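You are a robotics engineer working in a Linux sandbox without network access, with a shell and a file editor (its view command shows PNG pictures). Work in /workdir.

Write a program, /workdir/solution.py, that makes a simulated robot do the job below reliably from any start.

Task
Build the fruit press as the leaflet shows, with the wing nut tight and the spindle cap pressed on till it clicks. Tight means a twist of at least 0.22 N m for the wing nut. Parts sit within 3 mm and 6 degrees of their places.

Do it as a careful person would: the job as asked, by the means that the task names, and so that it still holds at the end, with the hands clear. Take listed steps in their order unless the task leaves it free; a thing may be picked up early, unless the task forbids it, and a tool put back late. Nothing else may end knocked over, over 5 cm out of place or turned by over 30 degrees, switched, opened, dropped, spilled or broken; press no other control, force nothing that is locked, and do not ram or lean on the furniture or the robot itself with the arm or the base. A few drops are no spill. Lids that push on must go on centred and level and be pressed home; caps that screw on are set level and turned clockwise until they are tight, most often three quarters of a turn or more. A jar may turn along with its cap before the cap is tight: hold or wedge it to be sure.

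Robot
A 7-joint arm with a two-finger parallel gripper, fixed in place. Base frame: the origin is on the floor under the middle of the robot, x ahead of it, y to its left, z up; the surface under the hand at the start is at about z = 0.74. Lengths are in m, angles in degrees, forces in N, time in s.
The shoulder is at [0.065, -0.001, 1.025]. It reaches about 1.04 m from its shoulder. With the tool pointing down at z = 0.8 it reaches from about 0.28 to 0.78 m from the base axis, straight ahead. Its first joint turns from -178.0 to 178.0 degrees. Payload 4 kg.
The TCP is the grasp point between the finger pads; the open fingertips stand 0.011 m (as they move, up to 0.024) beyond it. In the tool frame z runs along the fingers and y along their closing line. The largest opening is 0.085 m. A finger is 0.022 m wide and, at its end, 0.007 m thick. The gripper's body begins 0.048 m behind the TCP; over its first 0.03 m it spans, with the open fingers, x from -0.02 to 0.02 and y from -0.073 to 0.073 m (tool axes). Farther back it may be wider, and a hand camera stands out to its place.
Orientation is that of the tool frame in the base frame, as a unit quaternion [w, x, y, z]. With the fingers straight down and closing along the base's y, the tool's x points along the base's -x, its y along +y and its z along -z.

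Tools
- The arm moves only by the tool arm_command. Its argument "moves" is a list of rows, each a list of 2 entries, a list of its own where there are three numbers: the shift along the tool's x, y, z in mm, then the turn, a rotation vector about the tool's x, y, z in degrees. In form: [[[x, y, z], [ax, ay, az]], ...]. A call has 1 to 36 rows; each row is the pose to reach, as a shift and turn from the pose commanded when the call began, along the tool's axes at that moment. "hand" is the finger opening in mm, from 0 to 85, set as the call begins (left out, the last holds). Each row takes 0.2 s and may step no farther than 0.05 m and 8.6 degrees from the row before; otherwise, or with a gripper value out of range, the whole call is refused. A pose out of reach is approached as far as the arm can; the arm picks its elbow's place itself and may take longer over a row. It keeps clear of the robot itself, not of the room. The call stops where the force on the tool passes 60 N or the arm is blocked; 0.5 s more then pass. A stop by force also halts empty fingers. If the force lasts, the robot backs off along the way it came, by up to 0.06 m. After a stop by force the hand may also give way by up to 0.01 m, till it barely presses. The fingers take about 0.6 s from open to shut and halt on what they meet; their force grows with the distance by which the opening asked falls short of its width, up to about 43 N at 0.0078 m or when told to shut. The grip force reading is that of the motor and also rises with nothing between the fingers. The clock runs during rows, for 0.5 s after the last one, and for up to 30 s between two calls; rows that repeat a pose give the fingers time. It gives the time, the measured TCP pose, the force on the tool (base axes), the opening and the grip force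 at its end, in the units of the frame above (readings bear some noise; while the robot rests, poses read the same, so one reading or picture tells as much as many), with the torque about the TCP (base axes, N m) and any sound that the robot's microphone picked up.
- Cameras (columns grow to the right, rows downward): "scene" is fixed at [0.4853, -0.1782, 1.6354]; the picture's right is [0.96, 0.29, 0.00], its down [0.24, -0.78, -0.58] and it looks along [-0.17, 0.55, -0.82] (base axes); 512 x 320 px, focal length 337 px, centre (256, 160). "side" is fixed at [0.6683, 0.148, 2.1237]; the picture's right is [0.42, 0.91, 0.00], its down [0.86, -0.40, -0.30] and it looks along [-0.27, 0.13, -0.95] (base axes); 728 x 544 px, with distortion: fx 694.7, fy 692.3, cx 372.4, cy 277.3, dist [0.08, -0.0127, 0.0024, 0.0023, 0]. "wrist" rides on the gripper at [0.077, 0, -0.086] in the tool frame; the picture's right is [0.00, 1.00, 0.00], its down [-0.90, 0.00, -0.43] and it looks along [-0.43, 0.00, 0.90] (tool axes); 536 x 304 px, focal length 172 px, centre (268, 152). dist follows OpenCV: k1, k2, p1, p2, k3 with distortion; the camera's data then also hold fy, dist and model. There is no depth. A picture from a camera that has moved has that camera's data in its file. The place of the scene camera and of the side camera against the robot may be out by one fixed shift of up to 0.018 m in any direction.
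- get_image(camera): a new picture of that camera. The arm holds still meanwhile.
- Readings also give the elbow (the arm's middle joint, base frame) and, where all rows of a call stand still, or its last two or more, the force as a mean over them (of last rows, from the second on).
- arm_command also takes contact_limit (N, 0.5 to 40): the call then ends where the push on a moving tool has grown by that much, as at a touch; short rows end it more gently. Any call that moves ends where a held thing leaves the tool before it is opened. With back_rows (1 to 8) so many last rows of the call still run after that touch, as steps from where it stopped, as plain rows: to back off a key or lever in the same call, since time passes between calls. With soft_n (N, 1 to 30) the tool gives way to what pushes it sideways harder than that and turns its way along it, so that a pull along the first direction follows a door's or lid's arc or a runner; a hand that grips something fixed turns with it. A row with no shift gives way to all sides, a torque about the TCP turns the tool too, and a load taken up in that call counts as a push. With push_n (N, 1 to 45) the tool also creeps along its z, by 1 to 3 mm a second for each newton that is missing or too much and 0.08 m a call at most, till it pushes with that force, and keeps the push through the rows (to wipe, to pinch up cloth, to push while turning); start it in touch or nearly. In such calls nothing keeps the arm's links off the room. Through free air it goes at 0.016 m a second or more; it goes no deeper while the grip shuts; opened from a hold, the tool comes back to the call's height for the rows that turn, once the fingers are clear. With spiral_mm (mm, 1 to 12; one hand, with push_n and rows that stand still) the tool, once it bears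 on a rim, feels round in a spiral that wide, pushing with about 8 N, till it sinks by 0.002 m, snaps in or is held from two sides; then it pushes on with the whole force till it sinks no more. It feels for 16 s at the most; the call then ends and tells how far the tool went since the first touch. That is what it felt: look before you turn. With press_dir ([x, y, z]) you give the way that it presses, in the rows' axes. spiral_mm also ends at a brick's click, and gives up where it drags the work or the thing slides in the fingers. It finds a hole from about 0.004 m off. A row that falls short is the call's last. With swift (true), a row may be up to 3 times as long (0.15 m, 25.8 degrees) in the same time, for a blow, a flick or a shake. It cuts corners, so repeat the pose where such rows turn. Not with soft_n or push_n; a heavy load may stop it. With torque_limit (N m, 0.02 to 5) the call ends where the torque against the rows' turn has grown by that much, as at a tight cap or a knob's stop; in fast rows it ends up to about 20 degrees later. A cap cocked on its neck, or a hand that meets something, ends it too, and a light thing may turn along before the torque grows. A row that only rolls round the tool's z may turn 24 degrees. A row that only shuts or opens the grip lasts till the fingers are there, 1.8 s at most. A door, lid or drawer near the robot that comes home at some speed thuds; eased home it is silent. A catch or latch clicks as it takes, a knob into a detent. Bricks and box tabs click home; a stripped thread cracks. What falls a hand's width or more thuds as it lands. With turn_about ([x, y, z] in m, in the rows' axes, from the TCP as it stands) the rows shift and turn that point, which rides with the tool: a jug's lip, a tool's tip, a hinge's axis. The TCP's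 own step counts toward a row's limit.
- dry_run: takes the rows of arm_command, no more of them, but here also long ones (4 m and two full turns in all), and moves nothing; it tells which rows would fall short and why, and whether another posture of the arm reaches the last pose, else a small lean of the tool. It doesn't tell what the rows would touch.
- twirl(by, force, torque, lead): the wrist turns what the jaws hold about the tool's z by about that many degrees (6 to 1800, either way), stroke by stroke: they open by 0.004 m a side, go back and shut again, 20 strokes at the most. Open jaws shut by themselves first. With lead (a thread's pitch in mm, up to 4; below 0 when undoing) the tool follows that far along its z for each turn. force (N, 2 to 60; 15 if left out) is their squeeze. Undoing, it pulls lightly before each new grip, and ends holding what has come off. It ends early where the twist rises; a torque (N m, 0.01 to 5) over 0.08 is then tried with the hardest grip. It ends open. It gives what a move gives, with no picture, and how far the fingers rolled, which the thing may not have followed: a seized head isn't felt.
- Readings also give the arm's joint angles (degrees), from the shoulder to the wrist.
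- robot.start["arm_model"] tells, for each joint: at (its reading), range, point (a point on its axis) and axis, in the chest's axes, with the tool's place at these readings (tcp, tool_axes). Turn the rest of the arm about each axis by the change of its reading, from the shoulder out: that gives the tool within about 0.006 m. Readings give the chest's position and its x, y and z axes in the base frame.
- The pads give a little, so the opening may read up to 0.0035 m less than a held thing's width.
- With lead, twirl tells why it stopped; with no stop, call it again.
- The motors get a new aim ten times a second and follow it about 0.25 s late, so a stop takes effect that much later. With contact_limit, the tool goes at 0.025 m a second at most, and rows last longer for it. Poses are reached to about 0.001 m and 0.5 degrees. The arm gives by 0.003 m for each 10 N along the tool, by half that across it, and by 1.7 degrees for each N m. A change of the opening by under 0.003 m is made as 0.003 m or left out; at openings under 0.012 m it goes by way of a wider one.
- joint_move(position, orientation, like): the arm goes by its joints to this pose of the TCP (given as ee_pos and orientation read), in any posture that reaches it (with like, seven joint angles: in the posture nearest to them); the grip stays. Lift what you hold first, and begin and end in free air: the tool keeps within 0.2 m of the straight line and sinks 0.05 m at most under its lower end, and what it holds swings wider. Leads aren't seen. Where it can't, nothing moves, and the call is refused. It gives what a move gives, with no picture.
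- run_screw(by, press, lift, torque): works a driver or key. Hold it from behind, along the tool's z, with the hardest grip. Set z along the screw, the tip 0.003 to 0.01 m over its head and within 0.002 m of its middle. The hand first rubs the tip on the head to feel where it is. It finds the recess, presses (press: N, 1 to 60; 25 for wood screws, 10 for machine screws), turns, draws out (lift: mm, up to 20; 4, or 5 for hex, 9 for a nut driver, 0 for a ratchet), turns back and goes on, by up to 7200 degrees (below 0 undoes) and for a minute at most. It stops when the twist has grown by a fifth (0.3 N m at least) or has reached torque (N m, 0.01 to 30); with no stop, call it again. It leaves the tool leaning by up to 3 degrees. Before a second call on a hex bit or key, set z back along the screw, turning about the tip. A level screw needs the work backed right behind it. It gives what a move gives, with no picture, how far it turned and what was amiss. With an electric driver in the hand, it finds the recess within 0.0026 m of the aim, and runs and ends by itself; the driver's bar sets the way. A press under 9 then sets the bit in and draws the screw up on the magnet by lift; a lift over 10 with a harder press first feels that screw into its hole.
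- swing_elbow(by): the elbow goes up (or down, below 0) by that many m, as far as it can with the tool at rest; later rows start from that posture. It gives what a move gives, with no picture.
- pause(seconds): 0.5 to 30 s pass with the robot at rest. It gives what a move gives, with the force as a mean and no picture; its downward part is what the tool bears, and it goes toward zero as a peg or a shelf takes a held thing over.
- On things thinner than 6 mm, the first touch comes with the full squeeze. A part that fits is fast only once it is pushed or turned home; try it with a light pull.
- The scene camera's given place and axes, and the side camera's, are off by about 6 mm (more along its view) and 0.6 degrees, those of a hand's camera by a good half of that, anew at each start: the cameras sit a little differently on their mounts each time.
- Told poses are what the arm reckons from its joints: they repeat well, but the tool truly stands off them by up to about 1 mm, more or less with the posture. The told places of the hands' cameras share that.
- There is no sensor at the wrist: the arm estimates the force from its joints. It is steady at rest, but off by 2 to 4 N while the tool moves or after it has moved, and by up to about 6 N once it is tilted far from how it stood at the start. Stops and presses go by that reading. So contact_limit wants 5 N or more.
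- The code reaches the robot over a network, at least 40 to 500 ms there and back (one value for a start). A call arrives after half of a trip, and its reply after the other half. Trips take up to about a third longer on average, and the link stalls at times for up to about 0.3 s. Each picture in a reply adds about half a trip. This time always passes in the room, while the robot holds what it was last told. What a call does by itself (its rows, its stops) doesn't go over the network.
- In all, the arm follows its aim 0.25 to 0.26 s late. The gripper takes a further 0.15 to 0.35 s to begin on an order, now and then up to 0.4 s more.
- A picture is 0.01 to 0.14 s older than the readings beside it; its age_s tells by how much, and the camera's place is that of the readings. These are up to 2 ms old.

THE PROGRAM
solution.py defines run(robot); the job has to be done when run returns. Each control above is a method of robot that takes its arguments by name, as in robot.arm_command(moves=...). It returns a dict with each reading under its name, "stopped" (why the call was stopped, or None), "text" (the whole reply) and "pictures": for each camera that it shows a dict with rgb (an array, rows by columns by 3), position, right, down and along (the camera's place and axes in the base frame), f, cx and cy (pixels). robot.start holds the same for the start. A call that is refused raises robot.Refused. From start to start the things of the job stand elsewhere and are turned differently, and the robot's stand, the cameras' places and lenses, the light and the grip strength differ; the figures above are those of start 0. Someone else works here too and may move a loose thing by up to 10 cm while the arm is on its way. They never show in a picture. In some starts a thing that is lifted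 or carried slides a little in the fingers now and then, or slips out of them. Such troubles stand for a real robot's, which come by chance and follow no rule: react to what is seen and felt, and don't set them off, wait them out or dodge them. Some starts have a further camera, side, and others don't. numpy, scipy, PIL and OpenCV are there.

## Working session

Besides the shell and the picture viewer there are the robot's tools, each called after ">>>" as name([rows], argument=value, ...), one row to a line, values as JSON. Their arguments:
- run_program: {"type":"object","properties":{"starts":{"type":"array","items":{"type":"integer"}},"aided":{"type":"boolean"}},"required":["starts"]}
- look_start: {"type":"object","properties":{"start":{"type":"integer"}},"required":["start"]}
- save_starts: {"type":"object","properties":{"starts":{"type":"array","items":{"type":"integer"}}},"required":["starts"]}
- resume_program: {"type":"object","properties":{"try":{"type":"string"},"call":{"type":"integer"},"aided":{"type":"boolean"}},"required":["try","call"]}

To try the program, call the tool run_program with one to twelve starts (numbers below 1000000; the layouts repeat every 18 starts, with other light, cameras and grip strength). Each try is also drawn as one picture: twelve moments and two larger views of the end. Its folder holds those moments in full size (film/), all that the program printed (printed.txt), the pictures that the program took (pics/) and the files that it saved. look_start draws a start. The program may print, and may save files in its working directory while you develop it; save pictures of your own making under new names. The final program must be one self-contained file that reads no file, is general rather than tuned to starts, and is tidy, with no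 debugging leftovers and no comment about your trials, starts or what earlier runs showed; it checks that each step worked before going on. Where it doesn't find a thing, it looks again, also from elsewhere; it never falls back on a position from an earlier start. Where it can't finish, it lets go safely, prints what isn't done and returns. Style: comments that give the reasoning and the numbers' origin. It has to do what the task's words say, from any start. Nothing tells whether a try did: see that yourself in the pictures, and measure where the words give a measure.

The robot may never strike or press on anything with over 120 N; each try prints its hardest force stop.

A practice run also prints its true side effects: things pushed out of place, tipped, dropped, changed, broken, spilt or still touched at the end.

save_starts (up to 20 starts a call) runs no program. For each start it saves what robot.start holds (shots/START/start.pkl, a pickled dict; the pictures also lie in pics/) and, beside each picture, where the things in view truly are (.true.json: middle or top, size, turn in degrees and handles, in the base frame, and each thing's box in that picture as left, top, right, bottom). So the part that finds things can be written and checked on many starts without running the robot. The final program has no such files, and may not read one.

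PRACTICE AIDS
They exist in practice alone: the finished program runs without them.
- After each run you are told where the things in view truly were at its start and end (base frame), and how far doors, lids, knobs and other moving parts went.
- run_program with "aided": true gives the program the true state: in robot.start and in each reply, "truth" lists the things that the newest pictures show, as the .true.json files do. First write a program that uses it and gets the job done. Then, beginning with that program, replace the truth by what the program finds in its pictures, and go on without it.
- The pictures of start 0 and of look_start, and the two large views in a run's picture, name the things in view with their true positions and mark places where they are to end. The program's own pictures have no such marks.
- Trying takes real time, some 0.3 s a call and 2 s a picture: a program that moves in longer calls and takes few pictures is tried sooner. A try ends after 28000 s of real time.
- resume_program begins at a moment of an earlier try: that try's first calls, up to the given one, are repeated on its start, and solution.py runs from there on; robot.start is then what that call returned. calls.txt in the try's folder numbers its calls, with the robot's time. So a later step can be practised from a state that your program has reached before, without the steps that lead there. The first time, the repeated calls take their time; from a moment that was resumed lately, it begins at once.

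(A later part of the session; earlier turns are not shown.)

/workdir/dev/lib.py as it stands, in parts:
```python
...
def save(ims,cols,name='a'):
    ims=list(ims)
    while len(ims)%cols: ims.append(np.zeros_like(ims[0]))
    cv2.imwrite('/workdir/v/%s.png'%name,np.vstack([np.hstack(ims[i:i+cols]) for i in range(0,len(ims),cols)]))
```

View /workdir/runs/055_start9006/film.png

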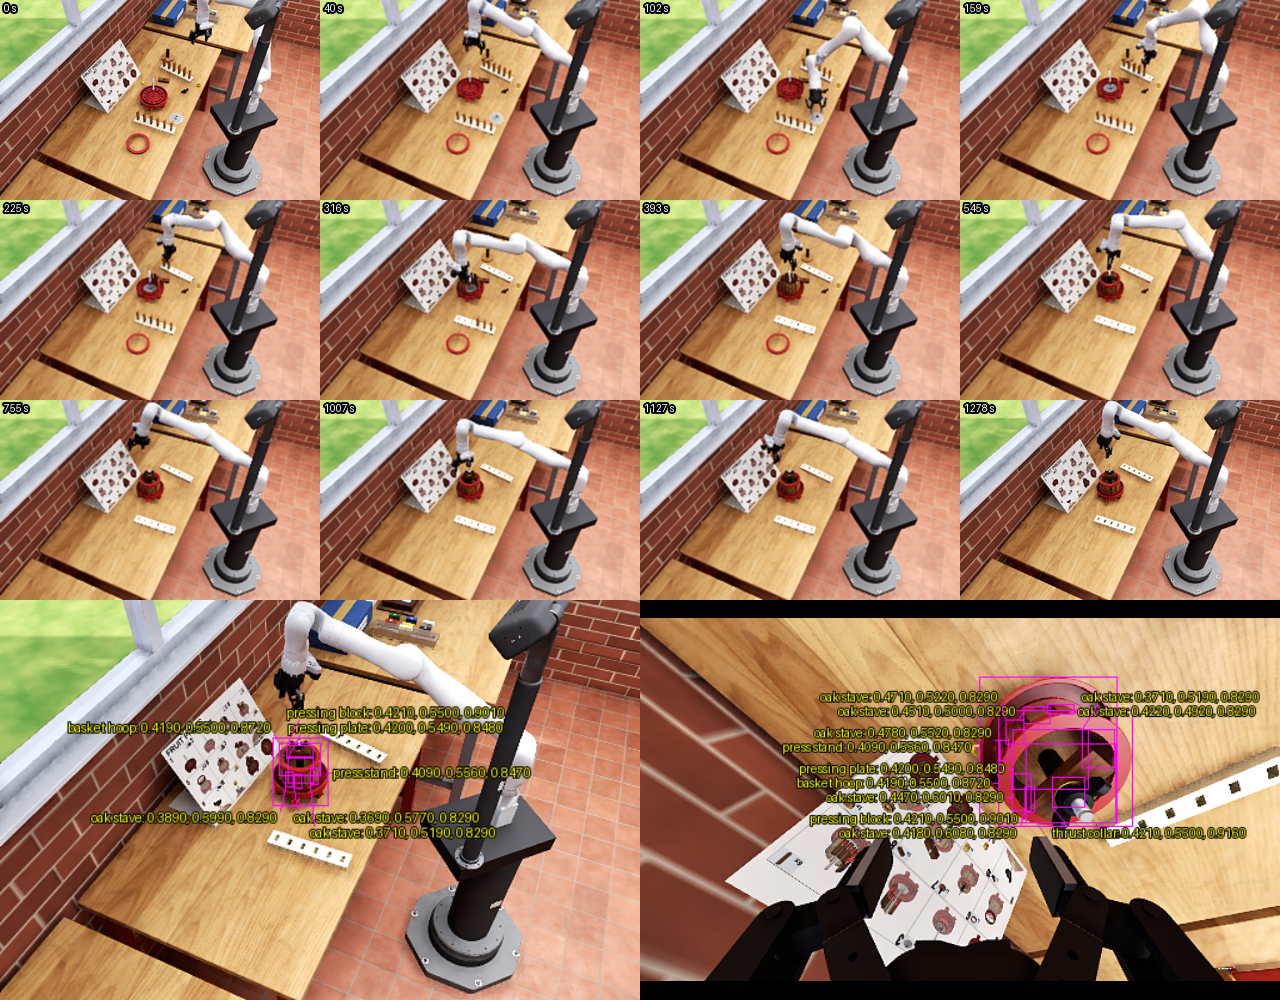

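```bash
cd /workdir; sed -n 290,450p runs/055_start9006/calls.txt | cut -c1-60 | paste - - - - ; cat runs/055_start9006/printed.txt; ls runs/055_start9006/pics | wc -l;  ls runs/055_start9006/pics | grep png | tr '\n' ' '
```

```text
290 619.9 s arm_command	291 623.5 s arm_command	292 625.3 s arm_command	293 628.9 s arm_command
294 629.9 s arm_command	295 631.7 s arm_command	296 635.2 s arm_command	297 637.0 s arm_command
298 640.6 s arm_command	299 641.6 s arm_command	300 643.0 s arm_command	301 646.6 s arm_command
302 648.4 s arm_command	303 652.0 s arm_command	304 653.0 s arm_command	305 655.0 s arm_command
306 658.5 s arm_command	307 660.3 s arm_command	308 663.9 s arm_command	309 664.9 s arm_command
310 666.9 s arm_command	311 671.8 s arm_command	312 673.5 s arm_command	313 677.2 s arm_command
314 678.1 s arm_command	315 679.7 s arm_command	316 685.1 s arm_command	317 686.5 s arm_command
318 690.0 s arm_command	319 691.0 s arm_command	320 692.6 s arm_command	321 696.2 s arm_command
322 698.0 s arm_command	323 701.8 s arm_command	324 702.8 s arm_command	325 704.4 s arm_command
326 710.1 s arm_command	327 711.9 s arm_command	328 715.8 s arm_command	329 716.8 s arm_command
330 718.3 s arm_command	331 721.1 s arm_command	332 722.5 s arm_command	333 723.9 s arm_command
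334 725.3 s arm_command	335 726.6 s arm_command	336 728.0 s arm_command	337 729.4 s arm_command
338 730.8 s arm_command	339 732.2 s arm_command	340 733.6 s arm_command	341 735.1 s arm_command
342 736.7 s arm_command	343 737.0 s get_image	344 746.5 s arm_command	345 751.0 s arm_command
346 751.2 s get_image	347 755.2 s arm_command	348 755.5 s get_image	349 759.5 s arm_command
350 759.8 s get_image	351 764.2 s arm_command	352 764.4 s get_image	353 772.8 s arm_command
354 773.1 s get_image	355 777.1 s arm_command	356 777.4 s get_image	357 782.0 s arm_command
358 782.3 s get_image	359 786.6 s arm_command	360 786.9 s get_image	361 799.6 s arm_command
362 801.5 s arm_command	363 801.7 s get_image	364 805.7 s arm_command	365 806.0 s get_image
366 810.0 s arm_command	367 810.3 s get_image	368 814.7 s arm_command	369 815.0 s get_image
370 823.3 s arm_command	371 823.6 s get_image	372 827.6 s arm_command	373 827.8 s get_image
374 832.4 s arm_command	375 832.7 s get_image	376 837.1 s arm_command	377 837.4 s get_image
378 850.3 s arm_command	379 852.3 s arm_command	380 852.5 s get_image	381 856.5 s arm_command
382 856.8 s get_image	383 860.8 s arm_command	384 861.1 s get_image	385 865.5 s arm_command
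386 865.8 s get_image	387 874.6 s arm_command	388 874.9 s get_image	389 878.9 s arm_command
390 879.2 s get_image	391 883.5 s arm_command	392 883.8 s get_image	393 888.2 s arm_command
394 888.5 s get_image	395 901.8 s arm_command	396 903.8 s arm_command	397 904.1 s get_image
398 908.0 s arm_command	399 908.3 s get_image	400 912.3 s arm_command	401 912.6 s get_image
402 917.0 s arm_command	403 917.3 s get_image	404 926.0 s arm_command	405 926.3 s get_image
406 930.3 s arm_command	407 930.6 s get_image	408 935.0 s arm_command	409 935.3 s get_image
410 939.6 s arm_command	411 939.9 s get_image	412 954.0 s arm_command	413 954.3 s get_image
414 957.7 s arm_command	415 959.2 s arm_command	416 960.8 s arm_command	417 962.4 s arm_command
418 963.8 s arm_command	419 970.7 s arm_command	420 970.9 s get_image	421 974.9 s arm_command
422 975.2 s get_image	423 979.2 s arm_command	424 979.5 s get_image	425 983.9 s arm_command
426 984.1 s get_image	427 993.0 s arm_command	428 993.3 s get_image	429 997.5 s arm_command
430 997.7 s get_image	431 1002.3 s arm_command	432 1002.6 s get_image	433 1006.8 s arm_command
434 1007.1 s get_image	435 1019.4 s arm_command	436 1021.4 s arm_command	437 1021.6 s get_image
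438 1025.6 s arm_command	439 1025.9 s get_image	440 1029.9 s arm_command	441 1030.2 s get_image
442 1034.6 s arm_command	443 1034.9 s get_image	444 1043.3 s arm_command	445 1043.6 s get_image
446 1047.9 s arm_command	447 1048.2 s get_image	448 1052.8 s arm_command	449 1053.1 s get_image
450 1057.4 s arm_command			
Stopped, as the cap does not get into its place.  Not fitted: cap
342
000_scene.png 000_side.png 000_wrist.png 002_wrist.png 005_wrist.png 007_wrist.png 010_wrist.png 012_wrist.png 015_wrist.png 017_wrist.png 019_wrist.png 022_wrist.png 024_wrist.png 027_wrist.png 029_wrist.png 032_wrist.png 034_wrist.png 037_wrist.png 040_wrist.png 042_wrist.png 045_wrist.png 047_wrist.png 050_wrist.png 056_wrist.png 064_wrist.png 067_wrist.png 073_wrist.png 077_wrist.png 080_wrist.png 086_wrist.png 090_wrist.png 093_wrist.png 099_wrist.png 103_wrist.png 106_wrist.png 111_wrist.png 116_wrist.png 118_wrist.png 124_wrist.png 128_wrist.png 131_wrist.png 136_wrist.png 141_wrist.png 143_wrist.png 149_wrist.png 153_wrist.png 155_wrist.png 161_wrist.png 166_wrist.png 169_wrist.png 174_wrist.png 179_wrist.png 181_wrist.png 186_wrist.png 191_wrist.png 193_wrist.png 198_wrist.png 203_wrist.png 205_wrist.png 211_wrist.png 215_wrist.png 217_wrist.png 219_wrist.png 221_wrist.png 224_wrist.png 226_wrist.png 231_wrist.png 238_wrist.png 240_wrist.png 246_wrist.png 251_wrist.png 254_wrist.png 259_wrist.png 264_wrist.png 267_wrist.png 271_wrist.png 273_wrist.png 275_wrist.png 277_wrist.png 280_wrist.png 282_wrist.png 284_wrist.png 286_wrist.png 288_wrist.png 294_wrist.png 299_wrist.png 301_wrist.png 306_wrist.png 386_wrist.png 389_wrist.png 392_wrist.png 394_wrist.png 396_wrist.png 398_wrist.png 400_wrist.png 402_wrist.png 404_wrist.png 408_wrist.png 410_wrist.png 412_wrist.png 414_wrist.png 416_wrist.png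 418_wrist.png 420_wrist.png 422_wrist.png 426_wrist.png 428_wrist.png 430_wrist.png 432_wrist.png 434_wrist.png 436_wrist.png 438_wrist.png 440_wrist.png 444_wrist.png 446_wrist.png 448_wrist.png 450_wrist.png 452_wrist.png 454_wrist.png 456_wrist.png 458_wrist.png 461_wrist.png 468_wrist.png 470_wrist.png 472_wrist.png 474_wrist.png 476_wrist.png 478_wrist.png 480_wrist.png 483_wrist.png 486_wrist.png 488_wrist.png 490_wrist.png 492_wrist.png 494_wrist.png 496_wrist.png 498_wrist.png 500_wrist.png 504_wrist.png 506_wrist.png 508_wrist.png 510_wrist.png 512_wrist.png 514_wrist.png 516_wrist.png 518_wrist.png 521_wrist.png 524_wrist.png 526_wrist.png 528_wrist.png 530_wrist.png 532_wrist.png 534_wrist.png 536_wrist.png 539_wrist.png 541_wrist.png 543_wrist.png 545_wrist.png 548_wrist.png 550_wrist.png 552_wrist.png 554_wrist.png 556_wrist.png 562_wrist.png 564_wrist.png 566_wrist.png 568_wrist.png 571_wrist.png 573_wrist.png 575_wrist.png 577_wrist.png 
```

```bash
cd /workdir; ls runs/055_start9006/film; python3 - <<'E'
from PIL import Image
import glob
d='runs/055_start9006/'
fs=sorted(glob.glob(d+'film/*'))
print([Image.open(f).size for f in fs])
im=Image.new('RGB',(1456,1088))
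im.paste(Image.open(d+'pics/000_side.png'),(0,0))
im.paste(Image.open(d+'pics/000_scene.png').resize((728,455)),(728,0))
im.paste(Image.open(d+'pics/386_wrist.png').resize((728,413)),(0,600))
im.paste(Image.open(d+'pics/389_wrist.png').resize((728,413)),(728,600))
im.save('v/a.png')
E
```

```text
00_0s.png
01_40s.png
02_102s.png
03_159s.png
04_225s.png
05_316s.png
06_393s.png
07_545s.png
08_755s.png
09_1007s.png
10_1127s.png
11_1278s.png
[(640, 400), (640, 400), (640, 400), (640, 400), (640, 400), (640, 400), (640, 400), (640, 400), (640, 400), (640, 400), (640, 400), (640, 400)]
```

View /workdir/v/a.png

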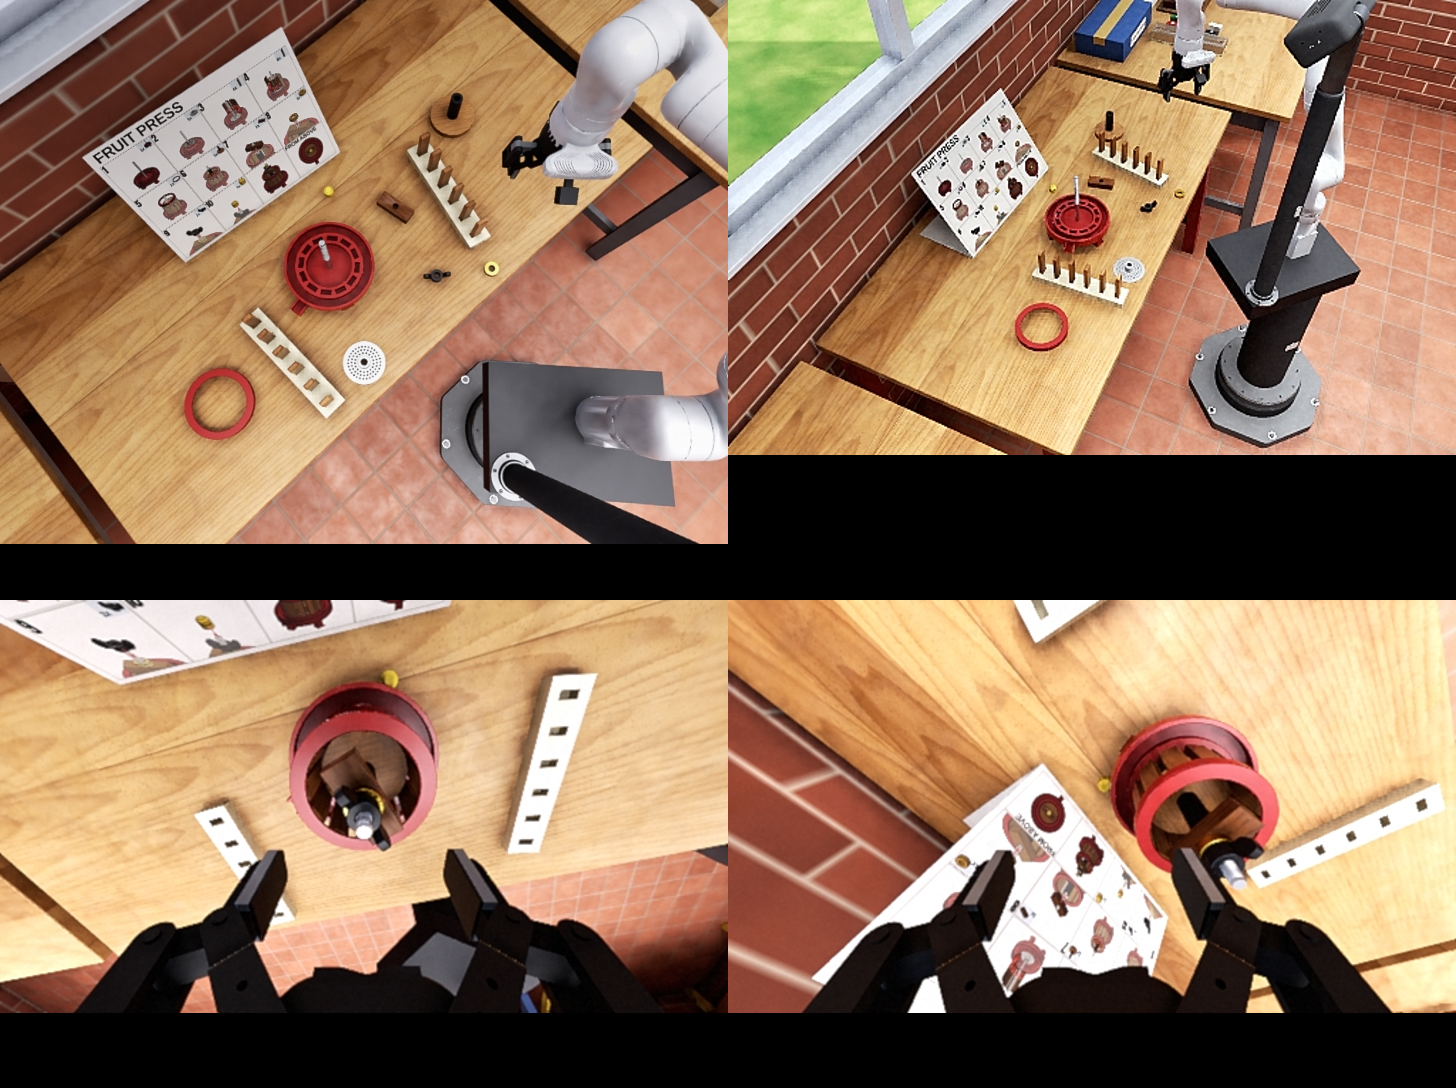

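```bash
cd /workdir; cat src/p5_*.py
```

```text
# ---------------------------------------------------------------------------- what stands where

class Thing:
    """Something seen.  One that is in a rack, on the stand or in the hand moves with that."""

    def __init__(self, name, pose, on=None):
        self.name, self.shape = name, SHAPES[name]
        self.attempts, self.finds = 0, []   # how much it has been worked on, and where searches for it ended
        self.put(pose, on)

    def put(self, pose, on=None):
        self.on, self.local, self.lost = on, pose if on is None else inv(on.pose) @ pose, False

    @property
    def pose(self):
        return self.local if self.on is None else self.on.pose @ self.local

    @property
    def middle(self):
        return carry(self.pose, middle_of(self.name))

    def skin(self, step=0.004):
        return carry(self.pose, skin_of(self.name, step))


@functools.cache
def hand_points(gap_mm):
    """Points on the fingers' ends, and points on the rest of the hand."""
    solids = hand_shape(gap_mm / 1000)
    ends = [solids[k] for k in (0, 1, 6, 7)]
    return (np.vstack([s.surface(0.003) for s in ends]),
            np.vstack([s.surface(0.016 if s.bound > 0.1 else 0.008) for s in solids if s not in ends]))


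def hand_skin(*gaps):
    """The same, for several openings together."""
    return [np.vstack([hand_points(round(1000 * gap))[k] for gap in gaps]) for k in (0, 1)]


def clearance(points, solids, enough=0.02):
    """The least distance of the points from the bench and the solids, if less than enough."""
    low, high = points.min(0), points.max(0)
    least = min(enough, low[2] - BENCH)
    for solid in solids:
        margin = max(least, 0)
        if not solid.hollow and (solid.low < high + margin).all() and (solid.high > low - margin).all():
            near = points[((points > solid.low - margin) & (points < solid.high + margin)).all(1)]
            least = min(least, solid.distance(near).min(initial=least))
        if least < -0.003:
            break
    return least


class Relief:
    """A map of how high the hand has to stay, and of where a fall would do the most harm."""

    CELL, EDGE, CELLS = 0.004, -0.4, 420
    MARGIN = 0.018   # for the arm's lag in bends, and for a part that sinks in the fingers

    def __init__(self, things, ground):
        # Flat parts may have been moved anywhere, so the whole bench counts as 25 mm high.
        heights = np.zeros((self.CELLS, self.CELLS), np.float32)
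        for thing in things:
            skin = thing.skin(0.003)
            np.maximum.at(heights, self.index(skin), skin[:, 2] - BENCH)
        self.floor = BENCH + self.MARGIN + self.widened(heights.clip(0.025), self.MARGIN)
        beyond = np.ones_like(heights)
        if len(ground):
            cv2.fillConvexPoly(beyond, cv2.convexHull(np.column_stack(self.index(ground)[::-1]).astype(np.int32)), 0)
        self.taken = np.maximum(heights > 0, beyond)
        self.room = distance_transform_edt(self.taken == 0) * self.CELL
        self.harm = cv2.blur(self.taken + 2 * beyond + 2 * (heights > 0.04), (15, 15))

    def index(self, points):
        return tuple(np.rint((points[..., :2] - self.EDGE) / self.CELL).clip(0, self.CELLS - 1).astype(int).T)

    def widened(self, heights, margin):
        size = 2 * round(margin / self.CELL) + 1
        return cv2.dilate(heights, cv2.getStructuringElement(cv2.MORPH_ELLIPSE, (size, size)))

    def lack(self, points):
        """How far the points must rise to be clear; below 0, how far they may sink."""
        return (self.floor[self.index(points)] - points[:, 2]).max()


class Bench:
    """Knows what stands where, keeps that up to date, and moves the hand round it."""

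    FOUND = 0.49   # things score 0.55 or more; look-alikes, such as ruddy shadows, up to 0.47

    def __init__(self, arm):
        self.arm, self.things, self.stand, self.knocks = arm, [], None, 0
        self.ground = np.zeros((0, 3))   # points known to be over the bench

    def named(self, name):
        return [t for t in self.things if t.name == name]

    def riders(self, host):
        return [t for t in self.things if t.on is host]

    @property
    def held(self):
        return next(iter(self.riders(self.arm)), None)

    def standing(self, *but):
        return [t for t in self.things
                if t not in but and t.on not in but + (self.arm,) and not (t.lost and t.name in PARTS)]

    def lost_hosts(self):
        return [t for t in self.things if t.lost and t.name not in PARTS]

    def has_plate(self):
        return any(t.name == "plate" for t in self.riders(self.stand))

    def solids(self, *but):
        """The solids of all that stands about, but for these things and what is on them."""
        return [s for t in self.standing(*but) for s in placed(t.shape, t.pose) if not s.hollow]

    def relief(self, *but):
        return Relief(self.standing(*but), self.ground)

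    def shows(self, thing, view):
        """Whether other things leave enough of a thing in sight to fit it."""
        return hidden(thing.skin(0.01), view.eye, self.solids(thing)).mean() < 0.6

    def with_riders(self, thing):
        """A thing's shape, and the shapes of what is on it without their colours."""
        riders = [s for t in self.riders(thing) for s in placed(t.shape, t.local)]
        for solid in riders:
            solid.colour = None
        return thing.shape + riders

    def sockets(self, but):
        """The pockets and slots in which no other stave stands: what they are in, and where."""
        pockets = [(rack, pocket) for rack in self.named("rack") for pocket in POCKETS]
        return [(host, seat) for host, seat in pockets + [(self.stand, slot) for slot in SLOTS]
                if all(t is but or apart(t.local, seat) > 0.008 for t in self.riders(host))]

    # Moving

    def route(self, goal, bow, points, relief):
        """Poses from over the hand to over goal that clear everything.  An empty hand stays up.
        A part goes as low as it can, so that it would not fall far.  It does not climb beside
        the stand, though, where it would be hard to pick up."""
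        way = self.arm.across(self.arm.aim, goal, bow)
        ends, k = (way[0][2, 3], goal[2, 3]), np.arange(len(way))
        heights = np.full(len(way), max(ends))
        least = heights * (not self.held or bool(self.lost_hosts()))
        least[[0, -1]] = np.maximum(least[0], ends)
        slopes = 0.03 * (abs(k[:, None] - k) - 1).clip(0)
        beside = [bool(self.held) and norm((P - self.stand.pose)[:2, 3]) < 0.15 for P in way]
        for _ in range(3):   # height and lean depend on each other
            poses = [self.arm.in_reach(raised(P, height - P[2, 3])) for P, height in zip(way, heights)]
            needs = np.maximum(heights + [relief.lack(carry(P, points)) for P in poses], least)
            needs[beside] = needs[beside].max(initial=0)
            heights = (needs - slopes).max(1)
        return [self.arm.in_reach(raised(P, height - P[2, 3])) for P, height in zip(way, heights)]

    def move(self, goal, opening=None):
        """Straight up, across, and straight down to goal.  A part goes round things, not over them."""
        arm, part, relief = self.arm, self.held, self.relief()
        if not part and (arm.bend < 5 or arm.short > 0.02):
            arm.unwind()
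        load = [carry(part.local, skin_of(part.name, 0.005))] if part else []
        points = np.vstack(hand_skin(arm.gap, arm.gap if opening is None else opening) + load)

        def risk(way):
            places = np.array([carry(P @ part.local, middle_of(part.name)) for P in way])
            lengths = norm(np.diff(places, axis=0), axis=1) + 0.003
            return lengths @ (1 + (places[:, 2] - BENCH) / 0.1 + 2 * relief.harm[relief.index(places)])[1:]

        bows = [(0, 0, 0)] + [reach * toward(a) for reach in (0.05, 0.1) for a in range(0, 360, 45) if part]
        ways = [self.route(goal, bow, points, relief) for bow in bows]
        way, rows = min(ways, key=risk) if part else ways[0], [arm.aim]
        legs = [[raised(arm.aim, z) for z in ticks(0, way[0][2, 3] - arm.aim[2, 3], 0.01)],
                [P for A, B in zip(way, way[1:]) for P in straight(A, B, 0.012)],
                [raised(goal, z) for z in ticks(way[-1][2, 3] - goal[2, 3], 0, 0.01)]]
        for leg in legs:
            leg = [arm.in_reach(P) for P in leg]
            if apart(rows[-1], leg[-1]) > 0.001 or norm(turn_between(rows[-1], leg[-1])) > 0.1:
                rows += thinned(rows[-1], leg) + leg[-1:]   # the repeat keeps the arm from cutting the corner
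            if opening and opening > arm.gap + 0.01 and len(rows) > 1 and relief.lack(carry(arm.aim, points)) > 0.01:
                self.go(rows[1:])   # the fingers open only once they are out from between things
                rows = [arm.aim]
        self.go(rows[1:] or rows, opening)

    def go(self, rows, opening=None):
        if self.arm.send(rows, opening):
            self.knocks += 1
            raise (Missed if self.knocks < 3 else Stuck)("the arm ran into something")

    def look_from(self, eye, heading):
        """A picture of the bench below the point eye."""
        T = hand_at((0, 0, 0), heading, -8)
        self.move(shift(*(eye - carry(T, CAMERA))) @ T, None if self.held else 0.085)
        return self.arm.look()

    def look_round(self, point, rise, back, floor):
        """Pictures of a point from four sides: from rise above it and back from it, or as much
        higher as keeps the hand off things and over the height floor."""
        arm, relief, points, views = self.arm, self.relief(), np.vstack(hand_skin(0.085)), []
        for roll in sorted((135, 45, -45, -135), reverse=arm.roll > 0):
            heading = roll - 180 + arm.azimuth(shift(*point))
            T = hand_at(point + rise * Z - back * toward(heading), heading)
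            while relief.lack(hand := carry(arm.in_reach(T), points)) > 0 or hand[:, 2].min() < floor:
                T = raised(T, 0.01)
            self.move(T, 0.085)
            views.append(arm.look())
        return views

    # Finding everything at the start

    def sweep(self, radius=0.6):
        """Pictures of all the bench within reach.  They are widest across the camera's heading."""
        azimuths = [5, 27, 49, 71, 93][::1 if bearing(self.arm.pose[:3, 3]) < 49 else -1]
        return [self.look_from(radius * toward(a) + 1.11 * Z, a - 90) for a in azimuths]

    def places(self, step, but=None):
        """Places within reach that nothing known covers."""
        places = grid(ticks(-0.3, 1.0, step), ticks(-0.3, 1.0, step), [BENCH])
        places = places[(abs(norm(places[:, :2], axis=1) - 0.65) < 0.35) & (abs(bearing(places.T) - 50) < 65)]
        return places[~hidden(places + 0.001 * Z, 100 * Z, self.solids(*[but] * bool(but)))]

    def likeliest(self, thing, views):
        """The best pose for a thing that stands upright on the bench, and its score."""
        shape, around = self.with_riders(thing), self.solids(thing)
        poses = spot(views, shape, self.places(0.004, thing), around, [0] if thing.name == "stand" else None)
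        if thing.name == "rack":   # its colour hardly tells where along its length it is
            slides = ticks(-0.07, 0.07, 0.002), ticks(-0.006, 0.006, 0.002), 0, 0, 0, ticks(-3, 3, 1)
            poses += [align(views, shape, T, variants(T, T, *slides), around) for T in poses[:3]]
        if thing.name == "block":   # a ruddy shadow beside it hides how it is turned
            poses += [T @ spin(Z, a) for T in poses for a in range(30, 180, 30)]
        return max((settle(views, shape, T, around) for T in poses), key=lambda f: f[1], default=(None, 0))

    def search(self, thing, views):
        """The pose of such a thing.  If the views don't show it clearly, more are taken, nearer
        and farther out.  In the end less will do, as it is looked at again before it is touched."""
        for radius, least in ((None, self.FOUND), (0.5, self.FOUND), (0.7, 0.35)):
            if radius:
                views += self.sweep(radius)
            T, score = self.likeliest(thing, views)
            if score > least:
                return find_spout(views, T, 3, self.solids(thing)) if thing.name == "stand" else T
        raise Stuck(f"the {thing.name} is nowhere to be seen")

    def add(self, name, views):
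        thing = Thing(name, UPRIGHT)
        self.things += [thing] + [Thing("stave", pocket, on=thing) for pocket in POCKETS if name == "rack"]
        thing.put(self.search(thing, views))
        return thing

    def survey(self):
        """Finds everything, and how the camera sits on its mount."""
        for _ in range(3):
            self.things, views = [], self.sweep()
            self.stand = self.add("stand", views)
            views += self.look_round(carry(self.stand.pose, SPINDLE_TOP * Z), 0.035, 0, BENCH)
            near = [v for v in views if norm((v.eye - self.stand.pose[:3, 3])[:2]) < 0.35]
            mount, T, share = calibrate(near, self.stand.pose)
            if share > 0.75:   # 0.95 is usual
                break
        else:
            raise Stuck("the pictures of the stand don't agree")
        self.arm.mount = mount
        for view in views:
            view.remount(mount)
        self.stand.put(find_spout(views, T, 30))
        # The leaflet stands behind the stand and faces the robot.
        facing, places = bearing(T[:3, 3]), self.places(0.012)
        places = places[norm(places - T[:3, 3] - 0.3 * toward(facing), axis=1) < 0.22]
        self.things.append(Thing("leaflet", find_leaflet(views, places, facing + ticks(-30, 30, 3))))
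        # Big things first: they hide the small ones, and rule out look-alikes.
        for name in ("hoop", "rack", "rack", "disc", "plate", "block", "nut", "cap", "collar"):
            self.add(name, views)
        self.ground = np.vstack([t.skin(0.02) for t in self.things])

    # Keeping up

    def fit_seated(self, name, views, T, around):
        """Fits a part that is about at its seat T, allowing for the play that it has there."""
        shape = SHAPES[name]
        if name != "stave":
            # A block or nut may be turned any way, and its edges alone are easily taken for others.
            turned, fits = not is_round(shape, UPRIGHT), []
            for P in (T @ spin(Z, a) for a in (range(-80, 100, 20) if turned else [0])):
                tries = variants(P, P, 0, 0, ticks(0, 0.015, 0.003), 0, 0, ticks(-10, 10, 2) if turned else 0)
                fits.append(refit(views, shape, P, tries, (0.001, 0.001, 0.001, 0.5, 0.5, 3), around, P))
            return max(fits, key=lambda f: f[1] + likeness(views, shape, f[0], around))
        foot = T @ shift(z=0.007)
        tries = variants(T, foot, 0, 0, 0, ticks(-6, 6, 1), ticks(-10, 10, 1), 0)
        return refit(views, shape, T, tries, (0.0005, 0.0005, 0, 1, 1, 0.5), around, foot)

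    def follow(self, thing, views):
        """Refits a thing that should be about where it was.  Tells whether it is."""
        T, shape, around = thing.pose, self.with_riders(thing), self.solids(thing)
        if self.held:
            around += placed(self.held.shape, self.held.pose)
        if thing.on:
            # Among its neighbours a part may be told by its edges or by its colour, seldom by both.
            # An empty seat matches at most 0.63 of the edges, and has a likeness under 0.05.
            T, share = self.fit_seated(thing.name, views, T, around)
            score = max(share - 0.25, likeness(views, shape, T, around) + 0.28)
            if tilt_of(T) < 1.5:   # then its weight stands it upright
                T = about(T[:3, 3], spin(tipping(T[:3, 2], Z))) @ T
        elif thing.name in ("stand", "rack"):
            T, score = refit(views, shape, T, nearby(T, 0.008, 4), (0.0015, 0.0015, 0, 0, 0, 1), around)
            score += 0.1   # many of their edges lie in the dark between staves
        else:
            T, score = settle(views, shape, T, around, 0.004)
            score += 0.2 * bool(thing.finds)   # one that has fallen may lie in shadow or among others
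        if score > 0.45:
            thing.put(T, thing.on)
        return score > 0.45

    def guesses(self, part, views, near, reach, hunches=()):
        """Where a part may be, best first: a score, the pose, and what it sits in or on."""
        known, found = self.solids(part), []
        evidence = Evidence(views, part.name, known, near, reach)
        for score, T in evidence.poses(hunches):
            on_spindle = norm((T - self.stand.pose)[:2, 3]) < 0.004 and abs(T[2, 2]) > 0.98
            # Where an earlier search ended, the part could not be taken, so it may not be there at all.
            doubt = 0.1 * sum(norm(carry(T, middle_of(part.name)) - middle) < 0.004 for middle in part.finds)
            if norm(T[:2, 3]) < 1:   # the hand gets no farther
                found.append((score - doubt, T, self.stand if on_spindle else None))
        for host, seat in self.sockets(part) if part.name == "stave" else [(self.stand, shift(z=PARTS[part.name].low))]:
            if norm((carry(host.pose, seat[:3, 3]) - near)[:2]) < reach:
                T, share = self.fit_seated(part.name, views, host.pose @ seat, known)
                found.append((evidence.judge(T, share, seated=True), T, host))
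        # No grip will try out a part that seems to be in its seat, so that has to be clear.
        return sorted((guess for guess in found if guess[2] is None or guess[0] > self.FOUND), key=first, reverse=True)

    def find_host(self, host):
        """Finds the stand or a rack that has been moved with all that is on it."""
        T = self.search(host, self.sweep())
        reversed_rack = host.name == "rack" and T[:3, 0] @ host.pose[:3, 0] < 0   # it looks the same both ways
        host.put(T @ spin(Z, 180 * reversed_rack))

    def sightings(self, part, near):
        """Looks for a part round a point, and then closely at the two likeliest places."""
        near, tried = np.r_[near[:2], BENCH], []
        views = self.look_round(near, 0.24, 0.06, BENCH + SPINDLE_TOP + 0.03)
        for thing in self.standing():   # the fall may have shoved other things
            movable = thing.name == "block" or thing.name != "leaflet" and thing.on is not self.stand
            gone = movable and norm((thing.middle - near)[:2]) < 0.2 and not self.follow(thing, views)
            if gone and thing is self.stand:   # the hand must know where the spindle is
                self.find_host(thing)
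                self.follow(thing, views)
        for score, T, _ in self.guesses(part, views, near, 0.24):
            middle, top = carry(T, middle_of(part.name)), carry(T, skin_of(part.name))[:, 2].max()
            if score > 0.2 and len(tried) < 2 and all(norm(middle - other) > 0.05 for other in tried):
                tried.append(middle)
                yield from self.guesses(part, self.look_round(middle, 0.11, 0.03, top + 0.04), middle, 0.09, [T])[:1]

    def find_part(self, part):
        """Finds a part that has fallen or been moved: first round where it was, then everywhere.
        If nothing is clearly it, the likeliest sighting is taken, and the grip will tell."""
        areas = [part.middle, self.stand.middle] + [0.6 * toward(a) for a in (20, 45, 70, 90, 0)]
        best = 0.3, None, None
        for sighting in (s for near in areas for s in self.sightings(part, near)):
            best = max(best, sighting, key=first)
            if best[0] > self.FOUND:
                break
        _, T, host = best
        if T is None:   # with the plate in, little of the basket's inside shows
            raise (Buried if self.has_plate() else Stuck)(f"the {part.name} is nowhere to be seen")
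        part.put(max((T @ flip for flip in PARTS[part.name].flips), key=lambda P: P[2, 2]), host)
        part.finds.append(part.middle)
```

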